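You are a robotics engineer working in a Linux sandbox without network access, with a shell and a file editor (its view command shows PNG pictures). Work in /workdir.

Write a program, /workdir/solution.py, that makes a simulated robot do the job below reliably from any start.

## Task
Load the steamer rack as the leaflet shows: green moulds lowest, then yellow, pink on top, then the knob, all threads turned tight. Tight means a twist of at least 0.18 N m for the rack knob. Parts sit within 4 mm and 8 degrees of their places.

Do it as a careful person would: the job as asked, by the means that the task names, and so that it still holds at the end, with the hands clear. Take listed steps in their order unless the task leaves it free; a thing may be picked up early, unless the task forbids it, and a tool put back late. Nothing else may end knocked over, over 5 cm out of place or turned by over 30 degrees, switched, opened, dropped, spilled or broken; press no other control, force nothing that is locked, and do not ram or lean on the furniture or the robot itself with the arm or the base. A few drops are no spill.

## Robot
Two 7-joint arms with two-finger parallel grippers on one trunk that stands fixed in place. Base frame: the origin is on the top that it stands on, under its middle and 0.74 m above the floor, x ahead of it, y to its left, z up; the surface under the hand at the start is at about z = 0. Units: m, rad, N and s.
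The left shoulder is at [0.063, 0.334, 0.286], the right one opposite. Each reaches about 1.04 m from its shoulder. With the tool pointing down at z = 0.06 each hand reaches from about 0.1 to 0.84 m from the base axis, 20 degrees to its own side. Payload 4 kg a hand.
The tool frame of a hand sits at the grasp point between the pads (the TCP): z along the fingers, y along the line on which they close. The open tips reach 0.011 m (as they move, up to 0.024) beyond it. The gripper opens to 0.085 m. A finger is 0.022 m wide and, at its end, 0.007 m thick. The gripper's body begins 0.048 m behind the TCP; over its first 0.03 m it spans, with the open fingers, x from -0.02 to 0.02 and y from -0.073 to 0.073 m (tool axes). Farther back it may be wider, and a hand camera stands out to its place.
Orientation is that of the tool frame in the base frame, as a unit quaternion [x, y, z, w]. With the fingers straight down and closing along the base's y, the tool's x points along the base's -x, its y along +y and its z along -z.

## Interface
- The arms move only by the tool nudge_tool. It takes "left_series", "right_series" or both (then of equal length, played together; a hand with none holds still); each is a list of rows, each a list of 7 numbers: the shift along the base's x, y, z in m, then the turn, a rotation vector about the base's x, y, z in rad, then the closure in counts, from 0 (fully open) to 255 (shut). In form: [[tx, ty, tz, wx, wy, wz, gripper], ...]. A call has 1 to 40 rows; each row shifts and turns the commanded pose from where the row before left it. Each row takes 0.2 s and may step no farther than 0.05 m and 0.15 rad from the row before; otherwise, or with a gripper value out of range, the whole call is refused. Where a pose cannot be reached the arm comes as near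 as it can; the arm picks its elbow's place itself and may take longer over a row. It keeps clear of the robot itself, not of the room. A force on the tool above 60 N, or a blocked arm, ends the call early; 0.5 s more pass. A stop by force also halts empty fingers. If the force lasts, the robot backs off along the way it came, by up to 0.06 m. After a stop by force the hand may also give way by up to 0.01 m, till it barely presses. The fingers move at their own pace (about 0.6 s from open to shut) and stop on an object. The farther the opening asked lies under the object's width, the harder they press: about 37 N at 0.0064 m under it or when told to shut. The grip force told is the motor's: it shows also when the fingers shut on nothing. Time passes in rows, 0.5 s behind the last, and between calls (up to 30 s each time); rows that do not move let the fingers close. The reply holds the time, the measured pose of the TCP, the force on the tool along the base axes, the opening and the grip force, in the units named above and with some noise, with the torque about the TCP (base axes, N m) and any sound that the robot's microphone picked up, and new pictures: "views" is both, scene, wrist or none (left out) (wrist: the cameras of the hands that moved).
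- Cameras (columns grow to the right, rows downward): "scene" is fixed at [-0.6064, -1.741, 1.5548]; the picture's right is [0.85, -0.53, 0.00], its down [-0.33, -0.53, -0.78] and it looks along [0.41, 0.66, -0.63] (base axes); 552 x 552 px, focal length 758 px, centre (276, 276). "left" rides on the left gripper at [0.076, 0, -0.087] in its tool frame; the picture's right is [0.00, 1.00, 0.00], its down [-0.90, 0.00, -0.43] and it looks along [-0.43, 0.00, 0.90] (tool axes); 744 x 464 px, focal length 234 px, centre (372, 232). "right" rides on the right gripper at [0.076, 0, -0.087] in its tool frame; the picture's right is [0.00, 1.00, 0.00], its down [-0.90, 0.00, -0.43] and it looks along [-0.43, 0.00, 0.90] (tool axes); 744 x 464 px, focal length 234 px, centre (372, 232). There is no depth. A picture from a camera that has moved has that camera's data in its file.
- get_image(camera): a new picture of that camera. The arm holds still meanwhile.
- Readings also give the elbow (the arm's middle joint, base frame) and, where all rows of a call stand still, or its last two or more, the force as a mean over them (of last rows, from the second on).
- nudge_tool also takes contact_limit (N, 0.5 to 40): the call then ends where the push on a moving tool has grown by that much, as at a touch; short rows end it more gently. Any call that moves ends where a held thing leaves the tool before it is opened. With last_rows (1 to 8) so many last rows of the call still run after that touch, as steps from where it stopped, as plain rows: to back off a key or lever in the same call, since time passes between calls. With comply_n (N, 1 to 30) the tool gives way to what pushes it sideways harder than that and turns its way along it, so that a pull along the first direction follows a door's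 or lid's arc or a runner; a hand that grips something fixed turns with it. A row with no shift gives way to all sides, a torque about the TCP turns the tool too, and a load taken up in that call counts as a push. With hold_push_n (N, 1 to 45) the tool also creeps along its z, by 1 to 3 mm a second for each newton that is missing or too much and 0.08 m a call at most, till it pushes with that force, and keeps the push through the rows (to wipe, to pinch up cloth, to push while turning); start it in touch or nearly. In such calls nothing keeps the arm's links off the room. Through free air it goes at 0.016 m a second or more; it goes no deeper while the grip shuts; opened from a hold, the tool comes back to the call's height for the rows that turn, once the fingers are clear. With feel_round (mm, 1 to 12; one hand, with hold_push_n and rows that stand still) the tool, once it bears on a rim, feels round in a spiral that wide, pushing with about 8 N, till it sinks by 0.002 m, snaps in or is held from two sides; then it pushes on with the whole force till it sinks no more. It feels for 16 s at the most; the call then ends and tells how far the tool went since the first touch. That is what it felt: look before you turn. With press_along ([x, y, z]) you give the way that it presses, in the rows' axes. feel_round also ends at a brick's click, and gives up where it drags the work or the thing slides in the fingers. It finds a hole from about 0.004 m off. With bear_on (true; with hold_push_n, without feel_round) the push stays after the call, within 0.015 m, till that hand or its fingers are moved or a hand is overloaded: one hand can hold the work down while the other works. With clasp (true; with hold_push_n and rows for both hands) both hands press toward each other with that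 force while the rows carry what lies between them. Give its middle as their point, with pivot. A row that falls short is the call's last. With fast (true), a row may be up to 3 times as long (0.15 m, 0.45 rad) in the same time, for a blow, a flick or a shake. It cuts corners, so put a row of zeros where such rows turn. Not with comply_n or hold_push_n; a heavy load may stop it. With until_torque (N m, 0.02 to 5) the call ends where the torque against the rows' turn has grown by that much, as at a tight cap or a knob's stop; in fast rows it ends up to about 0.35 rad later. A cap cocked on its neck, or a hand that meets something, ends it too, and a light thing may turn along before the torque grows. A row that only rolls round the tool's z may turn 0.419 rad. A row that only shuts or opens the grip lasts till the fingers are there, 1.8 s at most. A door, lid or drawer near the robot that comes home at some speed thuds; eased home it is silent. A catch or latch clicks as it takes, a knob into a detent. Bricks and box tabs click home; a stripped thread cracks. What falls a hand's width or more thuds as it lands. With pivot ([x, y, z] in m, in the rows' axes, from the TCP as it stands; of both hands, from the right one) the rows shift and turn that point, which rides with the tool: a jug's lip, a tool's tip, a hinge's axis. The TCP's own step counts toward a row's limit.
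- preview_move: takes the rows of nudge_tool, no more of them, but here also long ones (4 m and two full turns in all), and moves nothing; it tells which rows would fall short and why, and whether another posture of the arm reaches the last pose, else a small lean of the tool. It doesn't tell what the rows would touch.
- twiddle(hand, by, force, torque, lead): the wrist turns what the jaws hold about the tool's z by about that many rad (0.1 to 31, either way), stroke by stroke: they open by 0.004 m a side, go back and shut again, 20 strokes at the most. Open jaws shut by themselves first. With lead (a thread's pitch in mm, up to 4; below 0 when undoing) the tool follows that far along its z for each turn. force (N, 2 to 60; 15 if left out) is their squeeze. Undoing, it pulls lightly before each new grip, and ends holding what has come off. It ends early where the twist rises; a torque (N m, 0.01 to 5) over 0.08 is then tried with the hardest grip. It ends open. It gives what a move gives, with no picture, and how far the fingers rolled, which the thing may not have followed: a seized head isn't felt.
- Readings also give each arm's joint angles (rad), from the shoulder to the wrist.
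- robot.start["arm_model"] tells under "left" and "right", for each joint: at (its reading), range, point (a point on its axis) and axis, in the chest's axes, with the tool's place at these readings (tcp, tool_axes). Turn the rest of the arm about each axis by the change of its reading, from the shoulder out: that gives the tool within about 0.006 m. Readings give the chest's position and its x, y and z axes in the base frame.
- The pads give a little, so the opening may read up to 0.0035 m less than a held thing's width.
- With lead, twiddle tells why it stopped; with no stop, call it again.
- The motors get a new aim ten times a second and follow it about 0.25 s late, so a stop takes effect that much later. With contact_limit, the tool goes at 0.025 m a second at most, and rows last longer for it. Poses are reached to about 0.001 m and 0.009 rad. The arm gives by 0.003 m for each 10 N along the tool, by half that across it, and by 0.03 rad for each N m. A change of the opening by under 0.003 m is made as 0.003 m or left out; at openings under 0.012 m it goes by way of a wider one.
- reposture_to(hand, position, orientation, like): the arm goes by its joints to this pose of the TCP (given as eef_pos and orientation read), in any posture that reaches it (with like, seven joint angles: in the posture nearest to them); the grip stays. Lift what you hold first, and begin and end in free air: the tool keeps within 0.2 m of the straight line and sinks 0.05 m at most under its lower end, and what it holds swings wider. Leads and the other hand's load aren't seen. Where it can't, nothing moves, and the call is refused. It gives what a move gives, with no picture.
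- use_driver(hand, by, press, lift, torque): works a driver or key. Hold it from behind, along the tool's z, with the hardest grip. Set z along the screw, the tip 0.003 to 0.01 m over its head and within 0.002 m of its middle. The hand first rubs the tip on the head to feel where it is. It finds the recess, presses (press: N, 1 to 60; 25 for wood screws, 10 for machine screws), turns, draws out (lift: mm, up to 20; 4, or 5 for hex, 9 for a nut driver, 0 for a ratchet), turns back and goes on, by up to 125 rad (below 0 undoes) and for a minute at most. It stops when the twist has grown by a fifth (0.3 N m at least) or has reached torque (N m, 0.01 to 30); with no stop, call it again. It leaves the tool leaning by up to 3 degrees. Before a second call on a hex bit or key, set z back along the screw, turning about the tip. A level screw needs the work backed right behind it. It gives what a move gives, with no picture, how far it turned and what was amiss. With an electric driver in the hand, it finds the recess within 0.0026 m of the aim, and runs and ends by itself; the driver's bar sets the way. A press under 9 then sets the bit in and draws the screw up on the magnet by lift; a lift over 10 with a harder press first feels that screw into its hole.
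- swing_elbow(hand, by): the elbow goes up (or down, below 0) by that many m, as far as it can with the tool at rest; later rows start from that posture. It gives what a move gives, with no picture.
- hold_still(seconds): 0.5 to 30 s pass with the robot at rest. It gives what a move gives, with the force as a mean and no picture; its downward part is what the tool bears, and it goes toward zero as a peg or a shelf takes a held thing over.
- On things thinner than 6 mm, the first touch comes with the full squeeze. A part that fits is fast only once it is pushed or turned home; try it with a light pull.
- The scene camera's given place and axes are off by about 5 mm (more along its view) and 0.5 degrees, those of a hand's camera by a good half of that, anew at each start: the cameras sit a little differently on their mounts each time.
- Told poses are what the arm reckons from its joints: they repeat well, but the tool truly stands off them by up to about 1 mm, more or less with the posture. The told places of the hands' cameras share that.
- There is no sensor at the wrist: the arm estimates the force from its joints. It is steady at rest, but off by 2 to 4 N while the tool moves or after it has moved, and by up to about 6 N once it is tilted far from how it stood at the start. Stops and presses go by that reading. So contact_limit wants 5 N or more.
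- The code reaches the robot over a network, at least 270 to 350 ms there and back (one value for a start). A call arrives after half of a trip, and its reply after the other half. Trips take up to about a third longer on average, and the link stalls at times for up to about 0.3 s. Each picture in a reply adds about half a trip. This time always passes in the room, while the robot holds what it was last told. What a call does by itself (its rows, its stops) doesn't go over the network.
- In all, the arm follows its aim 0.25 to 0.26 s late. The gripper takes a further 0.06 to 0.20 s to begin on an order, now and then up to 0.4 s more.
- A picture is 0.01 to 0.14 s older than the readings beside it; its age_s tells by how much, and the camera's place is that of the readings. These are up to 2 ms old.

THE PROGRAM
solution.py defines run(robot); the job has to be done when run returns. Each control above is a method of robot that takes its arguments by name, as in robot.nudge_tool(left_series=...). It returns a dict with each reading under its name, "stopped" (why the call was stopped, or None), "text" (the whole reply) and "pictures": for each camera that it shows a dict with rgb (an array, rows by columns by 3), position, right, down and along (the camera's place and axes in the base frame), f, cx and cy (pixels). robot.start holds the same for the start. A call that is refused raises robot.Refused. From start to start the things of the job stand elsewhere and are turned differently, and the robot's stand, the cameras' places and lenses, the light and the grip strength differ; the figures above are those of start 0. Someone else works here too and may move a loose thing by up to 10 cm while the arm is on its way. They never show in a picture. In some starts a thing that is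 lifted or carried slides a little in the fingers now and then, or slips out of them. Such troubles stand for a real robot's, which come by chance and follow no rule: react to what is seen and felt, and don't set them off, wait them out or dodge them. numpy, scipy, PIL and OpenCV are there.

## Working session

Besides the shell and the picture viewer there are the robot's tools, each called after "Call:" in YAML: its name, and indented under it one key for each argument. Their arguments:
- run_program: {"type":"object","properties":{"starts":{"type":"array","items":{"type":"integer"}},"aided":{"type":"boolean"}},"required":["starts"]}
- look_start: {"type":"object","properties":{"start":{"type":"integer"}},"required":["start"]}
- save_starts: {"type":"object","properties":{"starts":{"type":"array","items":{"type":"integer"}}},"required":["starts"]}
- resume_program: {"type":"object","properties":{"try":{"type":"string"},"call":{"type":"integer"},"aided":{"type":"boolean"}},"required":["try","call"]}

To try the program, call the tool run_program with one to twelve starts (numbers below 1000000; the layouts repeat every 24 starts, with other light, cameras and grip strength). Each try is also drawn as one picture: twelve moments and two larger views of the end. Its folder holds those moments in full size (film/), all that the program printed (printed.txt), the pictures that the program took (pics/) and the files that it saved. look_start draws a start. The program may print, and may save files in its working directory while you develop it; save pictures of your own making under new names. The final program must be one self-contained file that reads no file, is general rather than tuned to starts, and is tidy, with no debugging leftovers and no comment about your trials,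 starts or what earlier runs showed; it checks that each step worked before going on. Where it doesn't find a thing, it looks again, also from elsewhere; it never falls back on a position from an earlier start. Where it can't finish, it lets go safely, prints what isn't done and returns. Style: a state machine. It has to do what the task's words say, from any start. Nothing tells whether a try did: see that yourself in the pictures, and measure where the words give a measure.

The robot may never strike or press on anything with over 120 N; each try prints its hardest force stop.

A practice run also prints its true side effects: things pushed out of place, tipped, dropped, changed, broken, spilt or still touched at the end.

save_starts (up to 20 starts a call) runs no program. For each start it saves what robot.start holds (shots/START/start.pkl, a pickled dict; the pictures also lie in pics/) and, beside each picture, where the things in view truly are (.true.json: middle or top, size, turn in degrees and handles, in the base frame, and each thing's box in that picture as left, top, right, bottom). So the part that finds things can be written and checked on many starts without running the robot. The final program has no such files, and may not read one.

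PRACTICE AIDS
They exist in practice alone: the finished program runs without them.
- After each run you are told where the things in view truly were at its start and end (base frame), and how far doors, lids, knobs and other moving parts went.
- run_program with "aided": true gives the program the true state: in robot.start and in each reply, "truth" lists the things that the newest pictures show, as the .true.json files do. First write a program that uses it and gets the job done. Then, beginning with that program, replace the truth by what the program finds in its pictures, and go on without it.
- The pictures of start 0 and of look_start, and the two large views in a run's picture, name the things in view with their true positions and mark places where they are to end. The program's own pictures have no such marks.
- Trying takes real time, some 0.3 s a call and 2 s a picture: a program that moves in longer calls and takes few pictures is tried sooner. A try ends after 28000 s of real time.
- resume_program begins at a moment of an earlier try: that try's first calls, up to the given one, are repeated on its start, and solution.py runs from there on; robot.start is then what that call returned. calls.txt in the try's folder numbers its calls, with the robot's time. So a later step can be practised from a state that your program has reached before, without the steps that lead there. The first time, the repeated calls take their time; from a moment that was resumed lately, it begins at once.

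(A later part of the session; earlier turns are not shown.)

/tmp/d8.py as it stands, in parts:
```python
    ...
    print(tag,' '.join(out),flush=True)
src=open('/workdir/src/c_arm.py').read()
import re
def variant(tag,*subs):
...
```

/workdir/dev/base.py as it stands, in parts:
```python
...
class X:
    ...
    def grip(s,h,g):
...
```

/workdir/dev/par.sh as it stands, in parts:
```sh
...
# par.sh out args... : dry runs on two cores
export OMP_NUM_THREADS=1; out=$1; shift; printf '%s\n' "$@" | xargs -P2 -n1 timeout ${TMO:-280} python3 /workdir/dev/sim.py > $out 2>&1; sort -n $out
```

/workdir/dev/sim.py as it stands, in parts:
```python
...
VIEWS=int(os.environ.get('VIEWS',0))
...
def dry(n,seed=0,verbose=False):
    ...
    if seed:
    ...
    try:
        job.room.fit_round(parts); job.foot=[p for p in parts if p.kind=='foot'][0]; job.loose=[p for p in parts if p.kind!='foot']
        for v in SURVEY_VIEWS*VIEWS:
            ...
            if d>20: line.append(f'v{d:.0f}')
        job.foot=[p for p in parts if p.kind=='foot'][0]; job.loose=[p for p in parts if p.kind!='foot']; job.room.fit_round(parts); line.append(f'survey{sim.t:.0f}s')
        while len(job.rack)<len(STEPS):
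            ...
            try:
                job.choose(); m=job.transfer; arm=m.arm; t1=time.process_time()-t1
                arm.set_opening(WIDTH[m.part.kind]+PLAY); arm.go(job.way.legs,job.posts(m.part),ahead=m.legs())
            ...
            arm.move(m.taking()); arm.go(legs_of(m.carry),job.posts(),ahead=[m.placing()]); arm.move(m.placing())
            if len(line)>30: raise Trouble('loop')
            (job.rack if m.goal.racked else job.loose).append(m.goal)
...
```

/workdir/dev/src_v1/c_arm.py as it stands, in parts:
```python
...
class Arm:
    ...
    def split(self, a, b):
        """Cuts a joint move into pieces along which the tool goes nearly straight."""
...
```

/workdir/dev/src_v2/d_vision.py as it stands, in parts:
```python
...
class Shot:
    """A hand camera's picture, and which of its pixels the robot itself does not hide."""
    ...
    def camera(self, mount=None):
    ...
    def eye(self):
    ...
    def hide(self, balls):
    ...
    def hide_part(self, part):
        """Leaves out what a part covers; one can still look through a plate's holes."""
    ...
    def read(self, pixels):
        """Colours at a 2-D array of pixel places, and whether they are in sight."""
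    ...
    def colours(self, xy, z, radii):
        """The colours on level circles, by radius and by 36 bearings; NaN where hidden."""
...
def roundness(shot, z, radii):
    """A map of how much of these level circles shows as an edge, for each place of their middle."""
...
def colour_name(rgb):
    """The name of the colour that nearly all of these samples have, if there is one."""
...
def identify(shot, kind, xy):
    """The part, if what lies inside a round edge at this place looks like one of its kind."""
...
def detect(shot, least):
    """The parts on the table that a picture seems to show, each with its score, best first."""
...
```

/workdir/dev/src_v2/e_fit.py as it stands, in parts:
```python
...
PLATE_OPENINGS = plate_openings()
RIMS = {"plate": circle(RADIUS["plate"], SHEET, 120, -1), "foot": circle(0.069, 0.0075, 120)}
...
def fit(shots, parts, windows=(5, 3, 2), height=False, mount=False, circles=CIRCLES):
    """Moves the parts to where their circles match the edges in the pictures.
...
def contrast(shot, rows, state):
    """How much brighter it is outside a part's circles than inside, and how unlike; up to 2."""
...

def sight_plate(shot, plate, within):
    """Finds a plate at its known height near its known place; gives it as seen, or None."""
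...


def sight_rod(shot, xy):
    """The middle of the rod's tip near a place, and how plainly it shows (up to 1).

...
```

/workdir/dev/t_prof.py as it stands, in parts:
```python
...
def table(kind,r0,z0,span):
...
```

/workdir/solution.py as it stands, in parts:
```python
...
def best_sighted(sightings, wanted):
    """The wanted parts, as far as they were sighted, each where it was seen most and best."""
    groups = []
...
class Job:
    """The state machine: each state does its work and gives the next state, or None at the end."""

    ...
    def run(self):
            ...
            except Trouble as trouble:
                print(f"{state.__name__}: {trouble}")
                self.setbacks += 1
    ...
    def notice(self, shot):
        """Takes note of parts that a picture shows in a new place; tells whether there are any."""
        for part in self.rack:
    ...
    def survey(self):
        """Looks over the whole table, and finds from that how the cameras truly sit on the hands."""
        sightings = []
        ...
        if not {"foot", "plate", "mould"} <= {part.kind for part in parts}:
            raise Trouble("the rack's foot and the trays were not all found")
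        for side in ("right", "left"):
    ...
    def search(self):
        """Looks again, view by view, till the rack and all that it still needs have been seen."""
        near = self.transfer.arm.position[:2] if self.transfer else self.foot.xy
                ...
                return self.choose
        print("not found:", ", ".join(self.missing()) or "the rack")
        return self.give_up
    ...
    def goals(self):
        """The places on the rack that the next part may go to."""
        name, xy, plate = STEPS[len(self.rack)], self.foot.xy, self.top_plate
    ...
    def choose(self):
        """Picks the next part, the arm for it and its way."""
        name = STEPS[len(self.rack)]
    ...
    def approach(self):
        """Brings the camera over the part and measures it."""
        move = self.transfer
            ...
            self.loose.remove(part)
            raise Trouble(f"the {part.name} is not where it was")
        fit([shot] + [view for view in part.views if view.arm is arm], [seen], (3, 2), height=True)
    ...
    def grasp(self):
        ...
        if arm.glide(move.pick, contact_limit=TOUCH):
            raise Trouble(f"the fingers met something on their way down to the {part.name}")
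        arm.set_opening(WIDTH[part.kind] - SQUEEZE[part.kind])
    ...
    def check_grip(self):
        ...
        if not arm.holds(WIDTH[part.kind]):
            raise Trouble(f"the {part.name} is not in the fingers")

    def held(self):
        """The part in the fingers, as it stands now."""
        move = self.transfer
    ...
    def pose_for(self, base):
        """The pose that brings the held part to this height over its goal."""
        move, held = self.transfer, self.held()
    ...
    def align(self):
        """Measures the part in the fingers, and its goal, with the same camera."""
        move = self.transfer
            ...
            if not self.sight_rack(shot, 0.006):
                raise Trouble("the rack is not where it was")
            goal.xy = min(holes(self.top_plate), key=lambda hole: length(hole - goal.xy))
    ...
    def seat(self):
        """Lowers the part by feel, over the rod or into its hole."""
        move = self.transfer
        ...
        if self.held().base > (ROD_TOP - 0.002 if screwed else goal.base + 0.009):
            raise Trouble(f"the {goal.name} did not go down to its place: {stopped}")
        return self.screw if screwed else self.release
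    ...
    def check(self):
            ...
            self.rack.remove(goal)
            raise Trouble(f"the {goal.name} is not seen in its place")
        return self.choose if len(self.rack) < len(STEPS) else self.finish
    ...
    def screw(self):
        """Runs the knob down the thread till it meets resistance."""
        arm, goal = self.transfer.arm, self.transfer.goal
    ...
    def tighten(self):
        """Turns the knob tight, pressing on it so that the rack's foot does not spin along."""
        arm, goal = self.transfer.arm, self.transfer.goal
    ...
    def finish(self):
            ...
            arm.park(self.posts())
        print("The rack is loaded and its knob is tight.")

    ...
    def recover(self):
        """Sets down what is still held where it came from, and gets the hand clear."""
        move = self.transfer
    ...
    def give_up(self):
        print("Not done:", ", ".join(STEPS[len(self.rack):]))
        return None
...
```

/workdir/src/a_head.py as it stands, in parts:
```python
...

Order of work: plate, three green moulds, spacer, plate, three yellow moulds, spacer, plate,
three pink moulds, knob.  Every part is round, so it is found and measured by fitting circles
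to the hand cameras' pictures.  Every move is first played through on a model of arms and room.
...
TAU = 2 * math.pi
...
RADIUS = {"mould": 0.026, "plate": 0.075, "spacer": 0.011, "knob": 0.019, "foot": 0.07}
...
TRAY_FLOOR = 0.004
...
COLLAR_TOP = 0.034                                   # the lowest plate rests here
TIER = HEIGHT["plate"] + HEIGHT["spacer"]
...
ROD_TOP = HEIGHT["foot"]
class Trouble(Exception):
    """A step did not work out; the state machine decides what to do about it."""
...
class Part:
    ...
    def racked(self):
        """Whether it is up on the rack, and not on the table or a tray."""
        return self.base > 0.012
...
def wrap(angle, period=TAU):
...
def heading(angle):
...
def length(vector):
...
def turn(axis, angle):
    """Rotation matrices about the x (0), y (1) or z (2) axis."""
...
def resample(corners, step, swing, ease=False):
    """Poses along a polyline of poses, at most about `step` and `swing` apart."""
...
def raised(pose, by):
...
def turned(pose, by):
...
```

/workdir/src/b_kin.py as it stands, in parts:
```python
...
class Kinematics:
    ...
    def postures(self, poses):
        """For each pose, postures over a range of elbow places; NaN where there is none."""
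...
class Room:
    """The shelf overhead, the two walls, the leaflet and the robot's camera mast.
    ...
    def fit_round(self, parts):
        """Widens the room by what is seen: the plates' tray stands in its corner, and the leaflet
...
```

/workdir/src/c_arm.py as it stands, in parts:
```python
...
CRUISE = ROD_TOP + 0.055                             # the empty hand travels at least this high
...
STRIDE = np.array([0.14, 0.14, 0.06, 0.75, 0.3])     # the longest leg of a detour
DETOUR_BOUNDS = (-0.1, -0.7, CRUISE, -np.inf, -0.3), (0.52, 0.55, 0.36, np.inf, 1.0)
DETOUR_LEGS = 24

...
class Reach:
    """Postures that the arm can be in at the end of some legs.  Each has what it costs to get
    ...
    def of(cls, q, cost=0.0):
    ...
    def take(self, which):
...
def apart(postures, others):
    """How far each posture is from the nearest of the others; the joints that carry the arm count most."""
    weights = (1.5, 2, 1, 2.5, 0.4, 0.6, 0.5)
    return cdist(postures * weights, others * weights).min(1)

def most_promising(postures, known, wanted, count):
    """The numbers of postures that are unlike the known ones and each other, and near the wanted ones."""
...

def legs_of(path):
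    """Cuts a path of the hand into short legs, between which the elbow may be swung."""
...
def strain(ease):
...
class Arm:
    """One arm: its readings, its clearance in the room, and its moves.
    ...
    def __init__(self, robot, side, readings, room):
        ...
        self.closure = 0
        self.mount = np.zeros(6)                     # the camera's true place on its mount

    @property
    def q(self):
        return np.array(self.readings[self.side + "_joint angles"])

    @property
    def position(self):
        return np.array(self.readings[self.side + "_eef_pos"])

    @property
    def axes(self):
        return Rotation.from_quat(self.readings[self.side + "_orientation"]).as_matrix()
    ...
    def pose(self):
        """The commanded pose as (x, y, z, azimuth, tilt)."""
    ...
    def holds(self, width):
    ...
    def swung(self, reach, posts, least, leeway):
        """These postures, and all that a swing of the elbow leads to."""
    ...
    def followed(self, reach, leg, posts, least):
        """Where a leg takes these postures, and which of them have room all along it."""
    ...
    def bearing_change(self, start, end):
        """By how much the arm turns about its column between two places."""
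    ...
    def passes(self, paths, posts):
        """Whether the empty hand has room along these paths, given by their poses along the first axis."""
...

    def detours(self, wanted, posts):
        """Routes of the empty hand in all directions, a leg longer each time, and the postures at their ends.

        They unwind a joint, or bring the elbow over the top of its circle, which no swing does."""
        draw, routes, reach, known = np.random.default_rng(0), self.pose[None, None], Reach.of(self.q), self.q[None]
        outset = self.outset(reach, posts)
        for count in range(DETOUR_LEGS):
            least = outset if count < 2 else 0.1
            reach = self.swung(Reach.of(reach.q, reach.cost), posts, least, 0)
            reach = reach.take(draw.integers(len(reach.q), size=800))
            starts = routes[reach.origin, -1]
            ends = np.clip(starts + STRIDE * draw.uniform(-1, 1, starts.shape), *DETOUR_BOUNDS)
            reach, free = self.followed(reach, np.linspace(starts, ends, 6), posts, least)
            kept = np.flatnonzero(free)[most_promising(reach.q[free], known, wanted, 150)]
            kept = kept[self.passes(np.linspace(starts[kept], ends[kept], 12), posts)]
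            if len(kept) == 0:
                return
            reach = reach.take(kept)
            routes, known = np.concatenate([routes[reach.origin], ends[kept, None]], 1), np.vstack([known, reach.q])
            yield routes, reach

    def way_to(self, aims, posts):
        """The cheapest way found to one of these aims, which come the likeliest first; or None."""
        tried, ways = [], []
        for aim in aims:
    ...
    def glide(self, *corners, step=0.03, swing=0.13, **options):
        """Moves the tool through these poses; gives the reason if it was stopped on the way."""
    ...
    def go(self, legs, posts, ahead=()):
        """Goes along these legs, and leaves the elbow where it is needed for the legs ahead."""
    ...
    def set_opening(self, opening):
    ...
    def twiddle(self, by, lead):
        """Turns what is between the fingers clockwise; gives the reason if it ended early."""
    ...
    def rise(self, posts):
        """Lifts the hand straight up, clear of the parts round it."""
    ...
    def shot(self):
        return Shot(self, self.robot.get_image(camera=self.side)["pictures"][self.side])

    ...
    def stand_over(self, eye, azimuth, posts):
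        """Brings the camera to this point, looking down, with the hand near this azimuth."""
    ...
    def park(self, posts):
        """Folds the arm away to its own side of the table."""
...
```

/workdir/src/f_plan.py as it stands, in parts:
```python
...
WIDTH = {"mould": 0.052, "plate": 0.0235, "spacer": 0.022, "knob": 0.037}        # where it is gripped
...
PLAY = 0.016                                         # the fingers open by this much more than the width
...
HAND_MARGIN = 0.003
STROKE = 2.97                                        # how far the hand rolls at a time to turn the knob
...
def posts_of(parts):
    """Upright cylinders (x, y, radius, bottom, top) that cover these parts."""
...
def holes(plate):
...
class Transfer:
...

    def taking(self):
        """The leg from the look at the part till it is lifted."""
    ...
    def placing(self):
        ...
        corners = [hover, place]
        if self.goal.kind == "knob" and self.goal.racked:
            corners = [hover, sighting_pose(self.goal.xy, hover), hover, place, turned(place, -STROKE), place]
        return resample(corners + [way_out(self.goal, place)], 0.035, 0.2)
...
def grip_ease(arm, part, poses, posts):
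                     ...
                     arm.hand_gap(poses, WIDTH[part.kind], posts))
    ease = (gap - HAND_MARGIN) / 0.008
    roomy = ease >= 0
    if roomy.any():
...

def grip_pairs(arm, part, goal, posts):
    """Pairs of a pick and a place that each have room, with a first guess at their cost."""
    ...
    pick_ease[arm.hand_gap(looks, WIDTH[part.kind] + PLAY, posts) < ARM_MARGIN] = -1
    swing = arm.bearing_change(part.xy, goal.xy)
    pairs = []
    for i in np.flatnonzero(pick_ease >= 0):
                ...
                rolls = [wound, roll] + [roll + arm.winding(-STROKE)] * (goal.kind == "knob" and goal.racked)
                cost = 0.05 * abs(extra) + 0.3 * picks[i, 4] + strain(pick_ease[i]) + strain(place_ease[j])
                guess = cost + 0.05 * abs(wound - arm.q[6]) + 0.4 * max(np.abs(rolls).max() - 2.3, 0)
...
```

```bash
cd /workdir; export OMP_NUM_THREADS=1; python3 - <<'E'
s=open('src/c_arm.py').read()
i=s.index('def most_promising('); j=s.index('def legs_of(')
s=s[:i]+'''def most_novel(postures, known, count):
    """The numbers of those postures that are most unlike the known ones and each other."""
    novelty, chosen = apart(postures, known), []
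    while len(chosen) < min(count, len(postures)):
        chosen.append(novelty.argmax())
        novelty = np.minimum(novelty, apart(postures, postures[chosen[-1:]]))
    return chosen


'''+s[j:]
i=s.index('    def detours('); j=s.index('    def way_to(')
s=s[:i]+'''    def detours(self, wanted, posts):
        """Grows a tree of routes for the empty hand; gives the new ones of each round with their end postures.

        They unwind a joint, or bring the elbow over the top of its circle, which no swing does."""
        draw, routes, known, costs = np.random.default_rng(0), [self.pose[None]], self.q[None], np.zeros(1)
        outset, staleness = self.outset(Reach.of(self.q), posts), np.zeros(1)
        for count in range(DETOUR_ROUNDS):
            least = outset if count < 2 else 0.05
            parents = np.argsort(staleness)[:60]
            staleness[parents] += 0.5
            reach = self.swung(Reach.of(known[parents], costs[parents]), posts, least, 0)
            reach = reach.take(draw.integers(len(reach.q), size=800))
            starts = np.array([routes[k][-1] for k in parents[reach.origin]])
            ends = np.clip(starts + STRIDE * draw.uniform(-1, 1, starts.shape), *DETOUR_BOUNDS)
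            reach, free = self.followed(reach, np.linspace(starts, ends, 6), posts, least)
            kept = np.flatnonzero(free)[most_novel(reach.q[free], known, 120)]
            kept = kept[self.passes(np.linspace(starts[kept], ends[kept], 12), posts)]
            reach = reach.take(kept)
            fresh = [np.vstack([routes[k], end]) for k, end in zip(parents[reach.origin], ends[kept])]
            staleness = np.r_[staleness, apart(reach.q, wanted) - 2 * apart(reach.q, known)]
            routes, known, costs = routes + fresh, np.vstack([known, reach.q]), np.r_[costs, reach.cost]
            yield fresh, reach

'''+s[j:]
s=s.replace('DETOUR_LEGS = 24','DETOUR_ROUNDS = 40')
open('src/c_arm.py','w').write(s)
s=open('/tmp/d8.py').read()
s=s[:s.index("V={")]+'''W2='(1.5,4,.7,2.5,.2,.3,.2)'; SP=('draw.uniform(-1, 1, starts.shape)','draw.uniform(-1, 1, starts.shape)*draw.integers(2,size=starts.shape)')
V={'a':[('base',),('w',(W,W2)),('wsparse',(W,W2),SP)],
   'b':[('wz',(W,W2),('-0.7, CRUISE','-0.7, 0.15')),('w n4',(W,W2),('- 2 * apart','- 4 * apart')),('w 30',(W,W2),('[:60]','[:25]'))]}
for v in V[sys.argv[1]]: variant(*v)
'''
open('/tmp/d8.py','w').write(s)
E
python3 /tmp/d8.py a & python3 /tmp/d8.py b; wait
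```

```text
wz 12(5) 8(6) 8(8) 8(4) 6(2) 11(5) 8(13) 7(4)
base -(12) 7(6) 8(4) 18(12) -(14) -(15) 5(8) -(16)
w n4 6(6) 5(2) 8(9) 9(10) 10(6) 18(9) 7(4) 7(4)
w 7(3) 6(3) 16(7) 13(6) 7(3) 16(8) 7(3) 21(7)
w 30 9(4) 6(3) 9(6) 6(4) 6(2) 7(4) 6(3) 7(7)
wsparse 7(3) 7(4) 10(6) 7(2) -(16) -(11) 21(9) 9(4)
```

```bash
cd /workdir; export OMP_NUM_THREADS=1; python3 - <<'E'
s=open('src/c_arm.py').read()
s=s.replace('(1.5, 2, 1, 2.5, 0.4, 0.6, 0.5)','(1.5, 4, 0.7, 2.5, 0.2, 0.3, 0.2)').replace('[:60]','[:25]').replace('- 2 * apart','- 3 * apart')
s=s.replace('''        self.mount = np.zeros(6)                     # the camera's true place on its mount
''','''        self.mount = np.zeros(6)                     # the camera's true place on its mount
        self.shunned = []                            # grips that have not worked
''')
open('src/c_arm.py','w').write(s)
s=open('src/f_plan.py').read()
s=s.replace('''    ease = (gap - HAND_MARGIN) / 0.008
''','''    ease = (gap - HAND_MARGIN) / 0.008
''')
s=s.replace('''    swing = arm.bearing_change(part.xy, goal.xy)
''','''    pick_cost, place_cost = strain(pick_ease) + mishaps(arm, picks), strain(place_ease) + mishaps(arm, places)
    swing = arm.bearing_change(part.xy, goal.xy)
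''')
s=s.replace('strain(pick_ease[i]) + strain(place_ease[j])','pick_cost[i] + place_cost[j]')
s=s.replace('''def grip_pairs(''','''def mishaps(arm, poses):
    """How often a grip much like each of these has not worked."""
    return sum((length(poses[:, :3] - grip[:3]) < 0.02) & (np.abs(wrap(poses[:, 3] - grip[3])) < 0.5) for grip in arm.shunned)


def grip_pairs(''')
open('src/f_plan.py','w').write(s)
E
cat > src/g_job.py <<'E'
# -------------------------------------------------------------------------------------- the job

STEPS = (["plate"] + ["green mould"] * 3 + ["spacer", "plate"] + ["yellow mould"] * 3
         + ["spacer", "plate"] + ["pink mould"] * 3 + ["knob"])
SURVEY_VIEWS = (("right", (0.33, -0.04, 0.36), 0), ("right", (0.3, -0.16, 0.36), -90), ("right", (0.3, -0.45, 0.36), 180),
                ("left", (0.38, 0.22, 0.33), 0), ("left", (0.32, -0.05, 0.36), 90), ("left", (0.33, 0.25, 0.36), 180))
MORE_VIEWS = (("right", (0.1, -0.6, 0.36), 90), ("right", (-0.12, -0.17, 0.36), -60), ("right", (-0.18, -0.4, 0.36), 0),
              ("left", (0.2, 0.2, 0.36), -90), ("left", (0.45, 0.3, 0.33), -90), ("right", (0.42, -0.2, 0.36), 90))
ANYWHERE = [(0.3, 0, 1.0, 0, ROD_TOP + 0.005)]      # a post for a rod that has not been seen yet
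STRAYING = 0.14                                      # how far a part is taken to get by itself
TOUCH = 8                                            # N; ends a move that meets something
SQUEEZE = {"mould": 0.004, "plate": 0.012, "spacer": 0.012, "knob": 0.012}     # opening asked under the width
PITCH = 0.0015                                       # of the knob's thread
TIGHT = 0.45                                         # N m; the 0.18 asked for, with room for the reading's error
MOST_SETBACKS = 8                                    # for any one step
MOST_RELAYS = 3


def best_sighted(sightings, wanted):
    """The wanted parts, as far as they were sighted, each where it was seen most and best."""
    groups = []
    for score, part in sorted(sightings, key=lambda entry: -entry[0]):
        group = next((g for g in groups if g[1].name == part.name and length(g[1].xy - part.xy) < 0.02), None)
        if group:
            group[0] += score - 0.4
        else:
            groups.append([score - 0.4, part])
    parts = []
    for weight, part in sorted(groups, key=lambda group: -group[0]):
        if (weight > 0.22 and sum(other.name == part.name for other in parts) < wanted.count(part.name)
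                and not any(overlap(part, other) for other in parts)):
            parts.append(part)
    return parts


def overlap(part, other):
    return length(part.xy - other.xy) < 0.8 * (RADIUS[part.kind] + RADIUS[other.kind])


def same(part, other):
    return part.name == other.name and length(part.xy - other.xy) < 0.01


class Job:
    """The state machine: each state does its work and gives the next state, or None at the end."""

    def __init__(self, robot):
        self.robot, self.room, readings = robot, Room(), dict(robot.start)
        self.arms = {side: Arm(robot, side, readings, self.room) for side in ("left", "right")}
        self.arms["left"].other, self.arms["right"].other = self.arms["right"], self.arms["left"]
        self.foot = None
        self.loose, self.rack = [], []               # parts on the table, and those on the rack
        self.vacant = []                             # parts as they stood before they were taken
        self.rack_in_doubt = False
        self.way = self.transfer = None
        self.hold = None                             # the held part's underside, in the tool frame
        self.knob_on = False                         # the knob is on its thread and must not be pulled
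        self.views_taken, self.setbacks, self.relays = Counter(), Counter(), Counter()

    def run(self):
        state = self.survey
        while state:
            try:
                state = state()
            except Trouble as trouble:
                print(f"{state.__name__}: {trouble}")
                self.setbacks[len(self.rack)] += 1
                state = self.recover if self.setbacks[len(self.rack)] <= MOST_SETBACKS else self.give_up

    # -- what is known of the table

    def posts(self, without=None):
        if self.foot is None:
            return ANYWHERE
        return posts_of([part for part in (self.foot, *self.rack, *self.loose) if part is not without])

    def missing(self):
        return list(Counter(STEPS[len(self.rack):]) - Counter(part.name for part in self.loose))

    @property
    def top_plate(self):
        return next((part for part in self.rack[::-1] if part.kind == "plate"), None)

    def look_from(self, side, eye, azimuth):
        """A picture from about there, or else from as far as the arm has come."""
        arm = self.arms[side]
        self.views_taken[side, eye, azimuth] += 1
        try:
            arm.other.park(self.posts())
            arm.stand_over(np.array(eye), math.radians(azimuth), self.posts())
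        except Trouble as trouble:
            print(f"looking round: {trouble}")
        return arm.shot()

    def notice(self, shot):
        """Takes note of parts that a picture shows in a new place; tells whether there are any."""
        for part in self.rack:
            shot.hide(covering_balls(part))
        known = self.loose + ([] if self.rack else [self.foot])
        found = detect(shot, 0.5)
        unseen = [part for part in known if not any(same(part, seen) for _, seen in found)]
        changed = False
        for score, seen in found:
            if (score < 0.6 or any(overlap(part, seen) and (part not in unseen or same(part, seen)) for part in known)
                    or fit([shot], [seen])[0] < 0.5):
                continue
            former = [part for part in unseen if part.name == seen.name and length(part.xy - seen.xy) < STRAYING]
            seen.views = [shot]
            if seen.name in self.missing():
                self.loose.append(seen)
            elif former:
                part = min(former, key=lambda part: length(part.xy - shot.eye[:2]))
                part.xy, part.yaw, part.views = seen.xy, seen.yaw, seen.views
                unseen.remove(part)
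            else:
                continue
            changed = True
        return changed

    def sight_rack(self, shot, within):
        """Measures the uppermost plate, which turns freely, or the bare foot; tells whether it was seen."""
        disc = self.top_plate or self.foot
        seen = sight_disc(shot, disc, within)
        self.rack_in_doubt = seen is None
        if seen:
            stack = [self.foot, *self.rack]
            tier, spin = stack.index(disc), turn(2, seen.yaw - disc.yaw)[:2, :2]
            for part in stack[tier + 1:]:
                part.xy = seen.xy + spin @ (part.xy - disc.xy)
            if length(seen.xy - self.foot.xy) > 0.003:
                for part in stack[:tier]:
                    part.xy = part.xy + seen.xy - disc.xy
            disc.xy, disc.yaw = seen.xy, seen.yaw
        return not self.rack_in_doubt

    # -- states: finding the parts

    def survey(self):
        """Looks over the whole table, and finds from that how the cameras truly sit on the hands."""
        first = Shot(self.arms["left"], self.robot.start["pictures"]["left"])
        self.room.fit_round([part for _, part in detect(first, 0.5) if part.kind == "plate"])
        sightings, overview = [], []
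        for count, view in enumerate(SURVEY_VIEWS + MORE_VIEWS, 1):
            overview.append(self.look_from(*view))
            sightings += detect(overview[-1], 0.5)
            parts = best_sighted(sightings, STEPS + ["foot"])
            self.room.fit_round(parts)
            if count >= len(SURVEY_VIEWS) and len(parts) > len(STEPS):
                break
        if not {"foot", "plate", "mould"} <= {part.kind for part in parts}:
            raise Trouble("the rack's foot and the trays were not all found")
        for side in ("right", "left"):
            views = [shot for shot in overview if shot.arm.side == side]
            marks = [part for part in parts if part.kind in ("plate", "foot") or (part.kind, side) == ("mould", "right")]
            fit(views, marks, (8, 5, 3, 2), mount=True)
            for part in parts:
                part.views = part.views + views
                if part.kind in ("spacer", "knob"):
                    fit(views, [part], (6, 3, 2))
        self.foot = next(part for part in parts if part.kind == "foot")
        self.loose = [part for part in parts if part is not self.foot]
        return self.search

    def search(self):
        """Looks again, view by view, till the rack and all that it still needs have been seen."""
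        near = self.transfer.arm.position[:2] if self.transfer else self.foot.xy
        views = sorted(SURVEY_VIEWS + MORE_VIEWS, key=lambda view: 0.15 * self.views_taken[view] + length(view[1][:2] - near))
        if self.transfer:
            views.insert(0, None)                    # from where the hand is
        while self.rack_in_doubt or self.missing():
            if not views:
                print("not found:", ", ".join(self.missing()) or "the rack")
                return self.give_up
            view = views.pop(0)
            shot = self.look_from(*view) if view else self.transfer.arm.shot()
            if self.rack_in_doubt:
                self.sight_rack(shot, STRAYING)
            self.notice(shot)
        return self.choose

    # -- states: planning

    def goals(self):
        """The places on the rack that the next part may go to."""
        name, xy, plate = STEPS[len(self.rack)], self.foot.xy, self.top_plate
        if name == "plate" and plate:
            return [Part(name, xy, plate.base + TIER, plate.yaw)]
        if name == "plate":
            return [Part(name, xy, COLLAR_TOP, handiest_yaw(self.arms["right"], self.foot, self.posts()))]
        if name in ("spacer", "knob"):
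            return [Part(name, xy, plate.top)]
        return [seated_mould(plate, hole, name.split()[0]) for hole in holes(plate)
                if not any(part.name == name and length(part.xy - hole) < 0.02 for part in self.rack)]

    def direct(self, arms, parts, goals, patience):
        """A way to a transfer to one of the goals, for the first of these arms and parts that has one."""
        ways = (arm.way_to(islice(transfer_aims(arm, part, goals, self.posts(part), patience), 8), self.posts())
                for arm in arms for part in parts)
        return next(filter(None, ways), None)

    def stops(self, part):
        """The part as it would stand in places left by others, or close by on the bare table."""
        vacated = [replace(part, xy=spot.xy, base=spot.base, views=[]) for spot in self.vacant
                   if RADIUS[spot.kind] >= RADIUS[part.kind]]
        close_by = [replace(part, xy=xy, base=0.0, views=[]) for xy in part.xy + 0.08 * heading(np.arange(12) * TAU / 12)
                    if 0.03 < xy[0] < self.room.shelf_front - 0.125 - RADIUS[part.kind]]
        for stops in (vacated, close_by):
            free = [stop for stop in stops if all(length(stop.xy - other.xy) > RADIUS[stop.kind] + RADIUS[other.kind] + 0.005
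                                                  for other in (self.foot, *self.loose))]
            yield from sorted(free, key=lambda stop: length(stop.xy - (0.33, -0.2 if part.kind == "mould" else 0.1)))[:4]

    def relay(self, arms, parts, goals):
        """A way to a transfer to a stop, from which the part can then be taken to a goal."""
        self.relays[len(self.rack)] += 1
        for part in parts if self.relays[len(self.rack)] <= MOST_RELAYS else ():
            for stop in self.stops(part):
                onward = (aim for arm in arms for aim in transfer_aims(arm, stop, goals, self.posts(part), 15))
                way = any(onward) and self.direct(arms, [part], [stop], 25)
                if way:
                    return way
        return None

    def choose(self):
        """Picks the next part, the arm for it and its way."""
        if len(self.rack) == len(STEPS):
            return self.finish
        name = STEPS[len(self.rack)]
        arms = [self.arms[side] for side in (("right", "left") if "mould" in name else ("left", "right"))]
        first = arms[0].kin.shoulder[:2] if "mould" in name else self.foot.xy
        parts = sorted((part for part in self.loose if part.name == name), key=lambda part: length(part.xy - first))
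        arms[1].park(self.posts())
        goals = self.goals()
        self.way = self.direct(arms[:1], parts, goals, 20)
        if self.way is None:
            arms[0].park(self.posts())
            self.way = (self.direct(arms[1:], parts, goals, 20) or self.relay(arms, parts, goals)
                        or self.direct(arms, parts, goals, 100))
        if self.way is None:
            print(f"No way was found to bring a {name} to the rack.")
            return self.give_up
        self.transfer = self.way.aim.purpose
        return self.approach

    # -- states: one transfer

    def approach(self):
        """Brings the camera over the part and measures it."""
        move = self.transfer
        arm, part = move.arm, move.part
        arm.set_opening(WIDTH[part.kind] + PLAY)
        arm.go(self.way.legs, self.posts(), ahead=move.legs())
        shot = arm.shot()
        if self.notice(shot):
            return self.choose
        seen = replace(part)
        if fit([shot], [seen], (9, 5, 3, 2), height=True)[0] < 0.4 or not same(part, seen):
            self.loose.remove(part)
            arm.shunned.append(move.pick)
            raise Trouble(f"the {part.name} is not where it was")
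        fit([shot] + [view for view in part.views if view.arm is arm], [seen], (3, 2), height=True)
        seen.base = np.clip(seen.base, 0, TRAY_FLOOR)
        fit([shot], [seen], (3, 2))
        part.xy, part.base, part.yaw = seen.xy, seen.base, seen.yaw
        move.pick = grip_pose(part, *move.pick[3:])
        return self.grasp

    def grasp(self):
        move = self.transfer
        arm, part = move.arm, move.part
        self.loose.remove(part)
        arm.move(raised(move.pick, arm.pose[2] - move.pick[2]), raised(move.pick, 0.025))
        if arm.glide(move.pick, contact_limit=TOUCH):
            arm.shunned.append(move.pick)
            raise Trouble(f"the fingers met something on their way down to the {part.name}")
        arm.set_opening(WIDTH[part.kind] - SQUEEZE[part.kind])
        self.hold = (np.r_[part.xy, part.base] - arm.position) @ arm.axes
        self.vacant.append(part)
        self.check_grip()
        return self.carry

    def check_grip(self):
        arm, part = self.transfer.arm, self.transfer.part
        if not arm.holds(WIDTH[part.kind]):
            raise Trouble(f"the {part.name} is not in the fingers")

    def held(self):
        """The part in the fingers, as it stands now."""
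        move = self.transfer
        place = move.arm.position + move.arm.axes @ self.hold
        return replace(move.part, xy=place[:2], base=place[2], yaw=move.part.yaw + wrap(move.arm.pose[3] - move.pick[3]))

    def pose_for(self, base):
        """The pose that brings the held part to this height over its goal."""
        move, held = self.transfer, self.held()
        return move.arm.pose + np.r_[move.goal.xy - held.xy, base - held.base, 0, 0]

    def carry(self):
        move = self.transfer
        move.arm.move(raised(move.pick, 0.01), step=0.006)
        move.arm.move(move.carry[0])
        move.arm.go(legs_of(move.carry), self.posts(), ahead=[move.placing()])
        self.check_grip()
        return self.align

    def align(self):
        """Measures the part in the fingers, and its goal, with the same camera."""
        move = self.transfer
        arm, goal = move.arm, move.goal
        if move.screwed:
            arm.move(sighting_pose(goal.xy, arm.pose))
        shot, held = arm.shot(), self.held()
        match = fit([shot], [held], (9, 5, 3, 2), height=held.kind in ("plate", "knob"))[0]
        if match > 0.3 and (held.kind != "knob" or length(held.xy - self.held().xy) > 0.0015):
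            self.hold = (np.r_[held.xy, held.base] - arm.position) @ arm.axes
        if move.threaded:
            rod, plainness = sight_rod(shot, self.foot.xy)
            shot.hide_part(held)
            rim = fit([shot], [replace(self.top_plate or self.foot, xy=rod)], (3, 2), circles=RIMS)[0]
            self.rack_in_doubt = plainness + rim < 0.95
            goal.xy = self.foot.xy = rod
        elif goal.racked:
            shot.hide_part(held)
            self.sight_rack(shot, 0.006)
            goal.xy = min(holes(self.top_plate), key=lambda hole: length(hole - goal.xy))
        if self.rack_in_doubt:
            arm.shunned.append(move.place)
            raise Trouble("the rack is not where it was")
        arm.move(self.pose_for(self.held().base))
        return self.seat

    def seat(self):
        """Lowers the part by feel, over the rod or into its hole."""
        move = self.transfer
        arm, goal = move.arm, move.goal
        stopped = move.threaded and arm.glide(self.pose_for(ROD_TOP + 0.006), contact_limit=TOUCH)
        stopped = stopped or arm.glide(self.pose_for(goal.base - 0.001), contact_limit=TOUCH)
        self.check_grip()
        if self.held().base > (ROD_TOP - 0.002 if move.screwed else goal.base + 0.009):
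            arm.shunned.append(move.place)
            self.rack_in_doubt = True
            raise Trouble(f"the {goal.name} did not go down to its place: {stopped}")
        move.place, self.knob_on = arm.pose, move.screwed
        return self.screw if move.screwed else self.release

    def release(self):
        move = self.transfer
        move.arm.set_opening(WIDTH[move.part.kind] + PLAY)
        self.hold, self.knob_on = None, False
        (self.rack if move.goal.racked else self.loose).append(move.goal)
        move.arm.move(way_out(move.goal, move.arm.pose))
        return self.check if move.goal.racked else self.choose

    def shows_in_place(self, shot, part):
        if not self.sight_rack(shot, 0.006):
            return False
        if part.kind == "mould":
            return colour_name(shot.colours(part.xy, part.top, (0.005, 0.011, 0.017))) == part.colour
        return part.kind != "knob" or fit([shot], [replace(part)], (5, 3, 2))[0] > 0.4

    def check(self):
        """Looks whether the part stays in its place on the rack; if in doubt, also from other sides."""
        arm, goal = self.transfer.arm, self.transfer.goal
        for by in (0, 1.0, -2.0):
            if by:
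                arm.stand_over(np.r_[goal.xy, 0.35], arm.pose[3] + by, self.posts())
            if self.shows_in_place(arm.shot(), goal):
                return self.choose
        self.rack.remove(goal)
        raise Trouble(f"the {goal.name} is not seen in its place")

    # -- states: the knob

    def roll_to(self, by):
        """Rolls the open hand round the knob, to this angle from where it set the knob on."""
        arm = self.transfer.arm
        arm.set_opening(WIDTH["knob"] + PLAY)
        start = arm.pose
        end = turned(start, np.mod(self.transfer.place[3] - start[3] + 1.5, TAU) - 1.5 + by)
        arm.go([resample([start, end], 0.035, 0.2)], self.posts(), ahead=[resample([end, turned(end, -STROKE - by)], 0.035, 0.2)])

    def screw(self):
        """Runs the knob down the thread till it meets resistance."""
        arm, goal = self.transfer.arm, self.transfer.goal
        while not arm.twiddle(4 * STROKE, 1000 * PITCH):
            if self.held().base < goal.base - 0.006:
                print("The knob turns without getting tight.")
                return self.unscrew
            self.roll_to(0)
        return self.tighten

    def tighten(self):
        """Turns the knob tight, pressing on it so that the rack's foot does not spin along."""
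        arm, goal = self.transfer.arm, self.transfer.goal
        self.roll_to(-1.0)
        arm.set_opening(0)
        self.check_grip()
        stopped = arm.glide(turned(arm.pose, -0.4), swing=0.018, hold_push_n=14, until_torque=TIGHT)
        if "torque" not in (stopped or ""):
            raise Trouble("the knob is not tight yet")
        if self.held().base > goal.base + 0.004:
            print("The knob jams before it is down.")
            return self.unscrew
        return self.release

    def unscrew(self):
        """Takes a knob that has not run true off its thread again."""
        arm = self.transfer.arm
        for _ in range(5):
            self.roll_to(-STROKE)
            arm.twiddle(-4 * STROKE, -1000 * PITCH)
            if arm.holds(WIDTH["knob"]):
                self.knob_on = False
                raise Trouble("the knob has to be set on afresh")
        return self.give_up

    def finish(self):
        print("The rack is loaded and its knob is tight.")
        self.retire()

    def retire(self):
        for arm in self.arms.values():
            try:
                arm.park(self.posts())
            except Trouble as trouble:
                print(f"parking: {trouble}")

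    # -- states: after a setback

    def recover(self):
        """Sets down what is still held where it came from, and gets the hand clear."""
        if self.knob_on:
            self.roll_to(0)
            return self.screw
        if self.holding():
            self.put_back()
        self.let_go()
        return self.search if self.foot else self.survey

    def holding(self):
        return self.hold is not None and self.transfer.arm.holds(WIDTH[self.transfer.part.kind])

    def put_back(self):
        move = self.transfer
        arm, part = move.arm, move.part
        way = move.carry[length(move.carry[:, :2] - arm.pose[:2]).argmin()::-1].copy()
        way[:, 3] += arm.pose[3] - way[0, 3] - wrap(arm.pose[3] - way[0, 3])
        arm.go(legs_of([arm.pose, raised(arm.pose, max(way[0, 2] - arm.pose[2], 0)), *way]), self.posts())
        move.goal = part
        arm.move(self.pose_for(self.held().base))
        arm.glide(self.pose_for(part.base - 0.001), contact_limit=TOUCH)
        self.loose.append(part)

    def let_go(self):
        if self.transfer:
            self.transfer.arm.set_opening(WIDTH[self.transfer.part.kind] + PLAY)
            self.hold = None
            self.transfer.arm.rise(self.posts())

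    def give_up(self):
        """Lowers what is held till it rests on something, lets go, and gets the hands clear."""
        print("Not done:", ", ".join(STEPS[len(self.rack):]))
        try:
            if self.holding() and not self.knob_on:
                arm = self.transfer.arm
                arm.glide(raised(arm.pose, -self.held().base), contact_limit=TOUCH)
            self.let_go()
        except Trouble as trouble:
            print(f"letting go: {trouble}")
        self.retire()


def run(robot):
    Job(robot).run()
E
python3 - <<'E'
s=open('/workdir/src/f_plan.py').read()
s=s.replace('''    def taking(self):''','''    @property
    def threaded(self):
        """Whether the part goes over the rod."""
        return self.goal.racked and self.goal.kind != "mould"

    @property
    def screwed(self):
        return self.goal.racked and self.goal.kind == "knob"

    def taking(self):''')
s=s.replace('''        if self.goal.kind == "knob" and self.goal.racked:
            corners''','''        if self.screwed:
            corners''')
open('/workdir/src/f_plan.py','w').write(s)
s=open('/workdir/src/e_fit.py').read()
i=s.index('def sight_plate'); j=s.index('def sight_rod')
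s=s[:i]+'''def sight_disc(shot, disc, within):
    """Finds a plate or the foot at its known height near its known place; gives it as seen, or None."""
    rim = RIMS[disc.kind][0]
    grid, score = roundness(shot, disc.base + rim[2], rim[:1])
    score[length(grid - disc.xy) > within] = 0
    if score.max() < (0.3 if within < 0.01 else 0.5):
        return None
    seen = replace(disc, xy=grid[np.unravel_index(score.argmax(), score.shape)])
    fit([shot], [seen], (3, 2), circles=RIMS)
    if disc.kind == "foot":
        return seen if identify(shot, "foot", seen.xy) else None
    seen.yaw = max(disc.yaw + np.radians(np.arange(-60, 60, 1.5)),
                   key=lambda yaw: contrast(shot, PLATE_OPENINGS, (*seen.xy, seen.base, yaw)))
    return seen if fit([shot], [seen], (3, 2))[0] > 0.35 else None


'''+s[j:]
open('/workdir/src/e_fit.py','w').write(s)
s=open('/workdir/dev/sim.py').read()
i=s.index("        job.room.fit_round(parts); job.foot="); j=s.index("        job.foot=[p for p in parts if p.kind=='foot'][0]; job.loose=[p for p in parts if p.kind!='foot']; job.room")
s=s[:i]+'''        job.room.fit_round([p for _,p in detect(Shot(job.arms['left'],sim.start['pictures']['left']),.5) if p.kind=='plate'])
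        for v in SURVEY_VIEWS*VIEWS:
            arm=job.arms[v[0]]; t1=sim.t
            try: arm.other.park(job.posts()); arm.stand_over(np.array(v[1]),math.radians(v[2]),job.posts())
            except Trouble as e: line.append(f'VIEW{SURVEY_VIEWS.index(v)}:{str(e)[4:28]}'); continue
            d=abs(math.degrees(wrap(arm.pose[3]-math.radians(v[2])))); line.append(f'{sim.t-t1:.0f}'+(f'v{d:.0f}' if d>20 else ''))
            job.room.fit_round([p for p in parts if length(p.xy-v[1][:2])<.3])
'''+s[j:]
s=s.replace("job.choose(); m=job.transfer;","st=job.choose(); m=job.transfer\n                if st!=job.approach: raise Trouble('no way')\n                pass;")
s=s.replace("len(line)>30","len(line)>40")
open('/workdir/dev/sim.py','w').write(s)
E
VIEWS=1 TMO=550 dev/par.sh /tmp/a.txt 1 2 7 0
```

```text
0 cpu84 t538 sw35 42 10 5 7 15 10 survey89s pL4.0(25s) mR0.5 mR0.6 mR0.6 sL1.1 pL1.0 mR0.8 mR0.3 mR0.6 sL1.0 pR1.5(28s) mR0.7 mR0.4 mR0.4 kL1.2
No way was found to bring a plate to the rack.
1 cpu268 t86 sw10 18 8 5 27 18 7 survey82s FAIL plate no way l[ 1.5  0.4  1.7  2.1 -0.5  1.1  0.3] r[ 0.9 -0.1  2.2  2.1  0.1  1.   0.6]
2 cpu68 t526 sw49 11 10 7 5 10 8 survey50s pL2.0 mR0.5 mR0.6 mR0.7 sL3.5 pL1.9 mR0.9 mR0.8 mR0.3 sL3.5(11s) pL2.7 mR0.5 mR0.3 mL3.3(14s) kL0.8(10s)
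7 cpu24 t435 sw20 11 7 5 8 5 5 survey39s pL0.6 mR0.4 mR0.3 mR0.4 sL1.2 pL0.8 mR0.6 mR0.3 mR0.3 sL1.1 pL1.1 mR0.4 mR0.3 mR0.4 kL0.6
```

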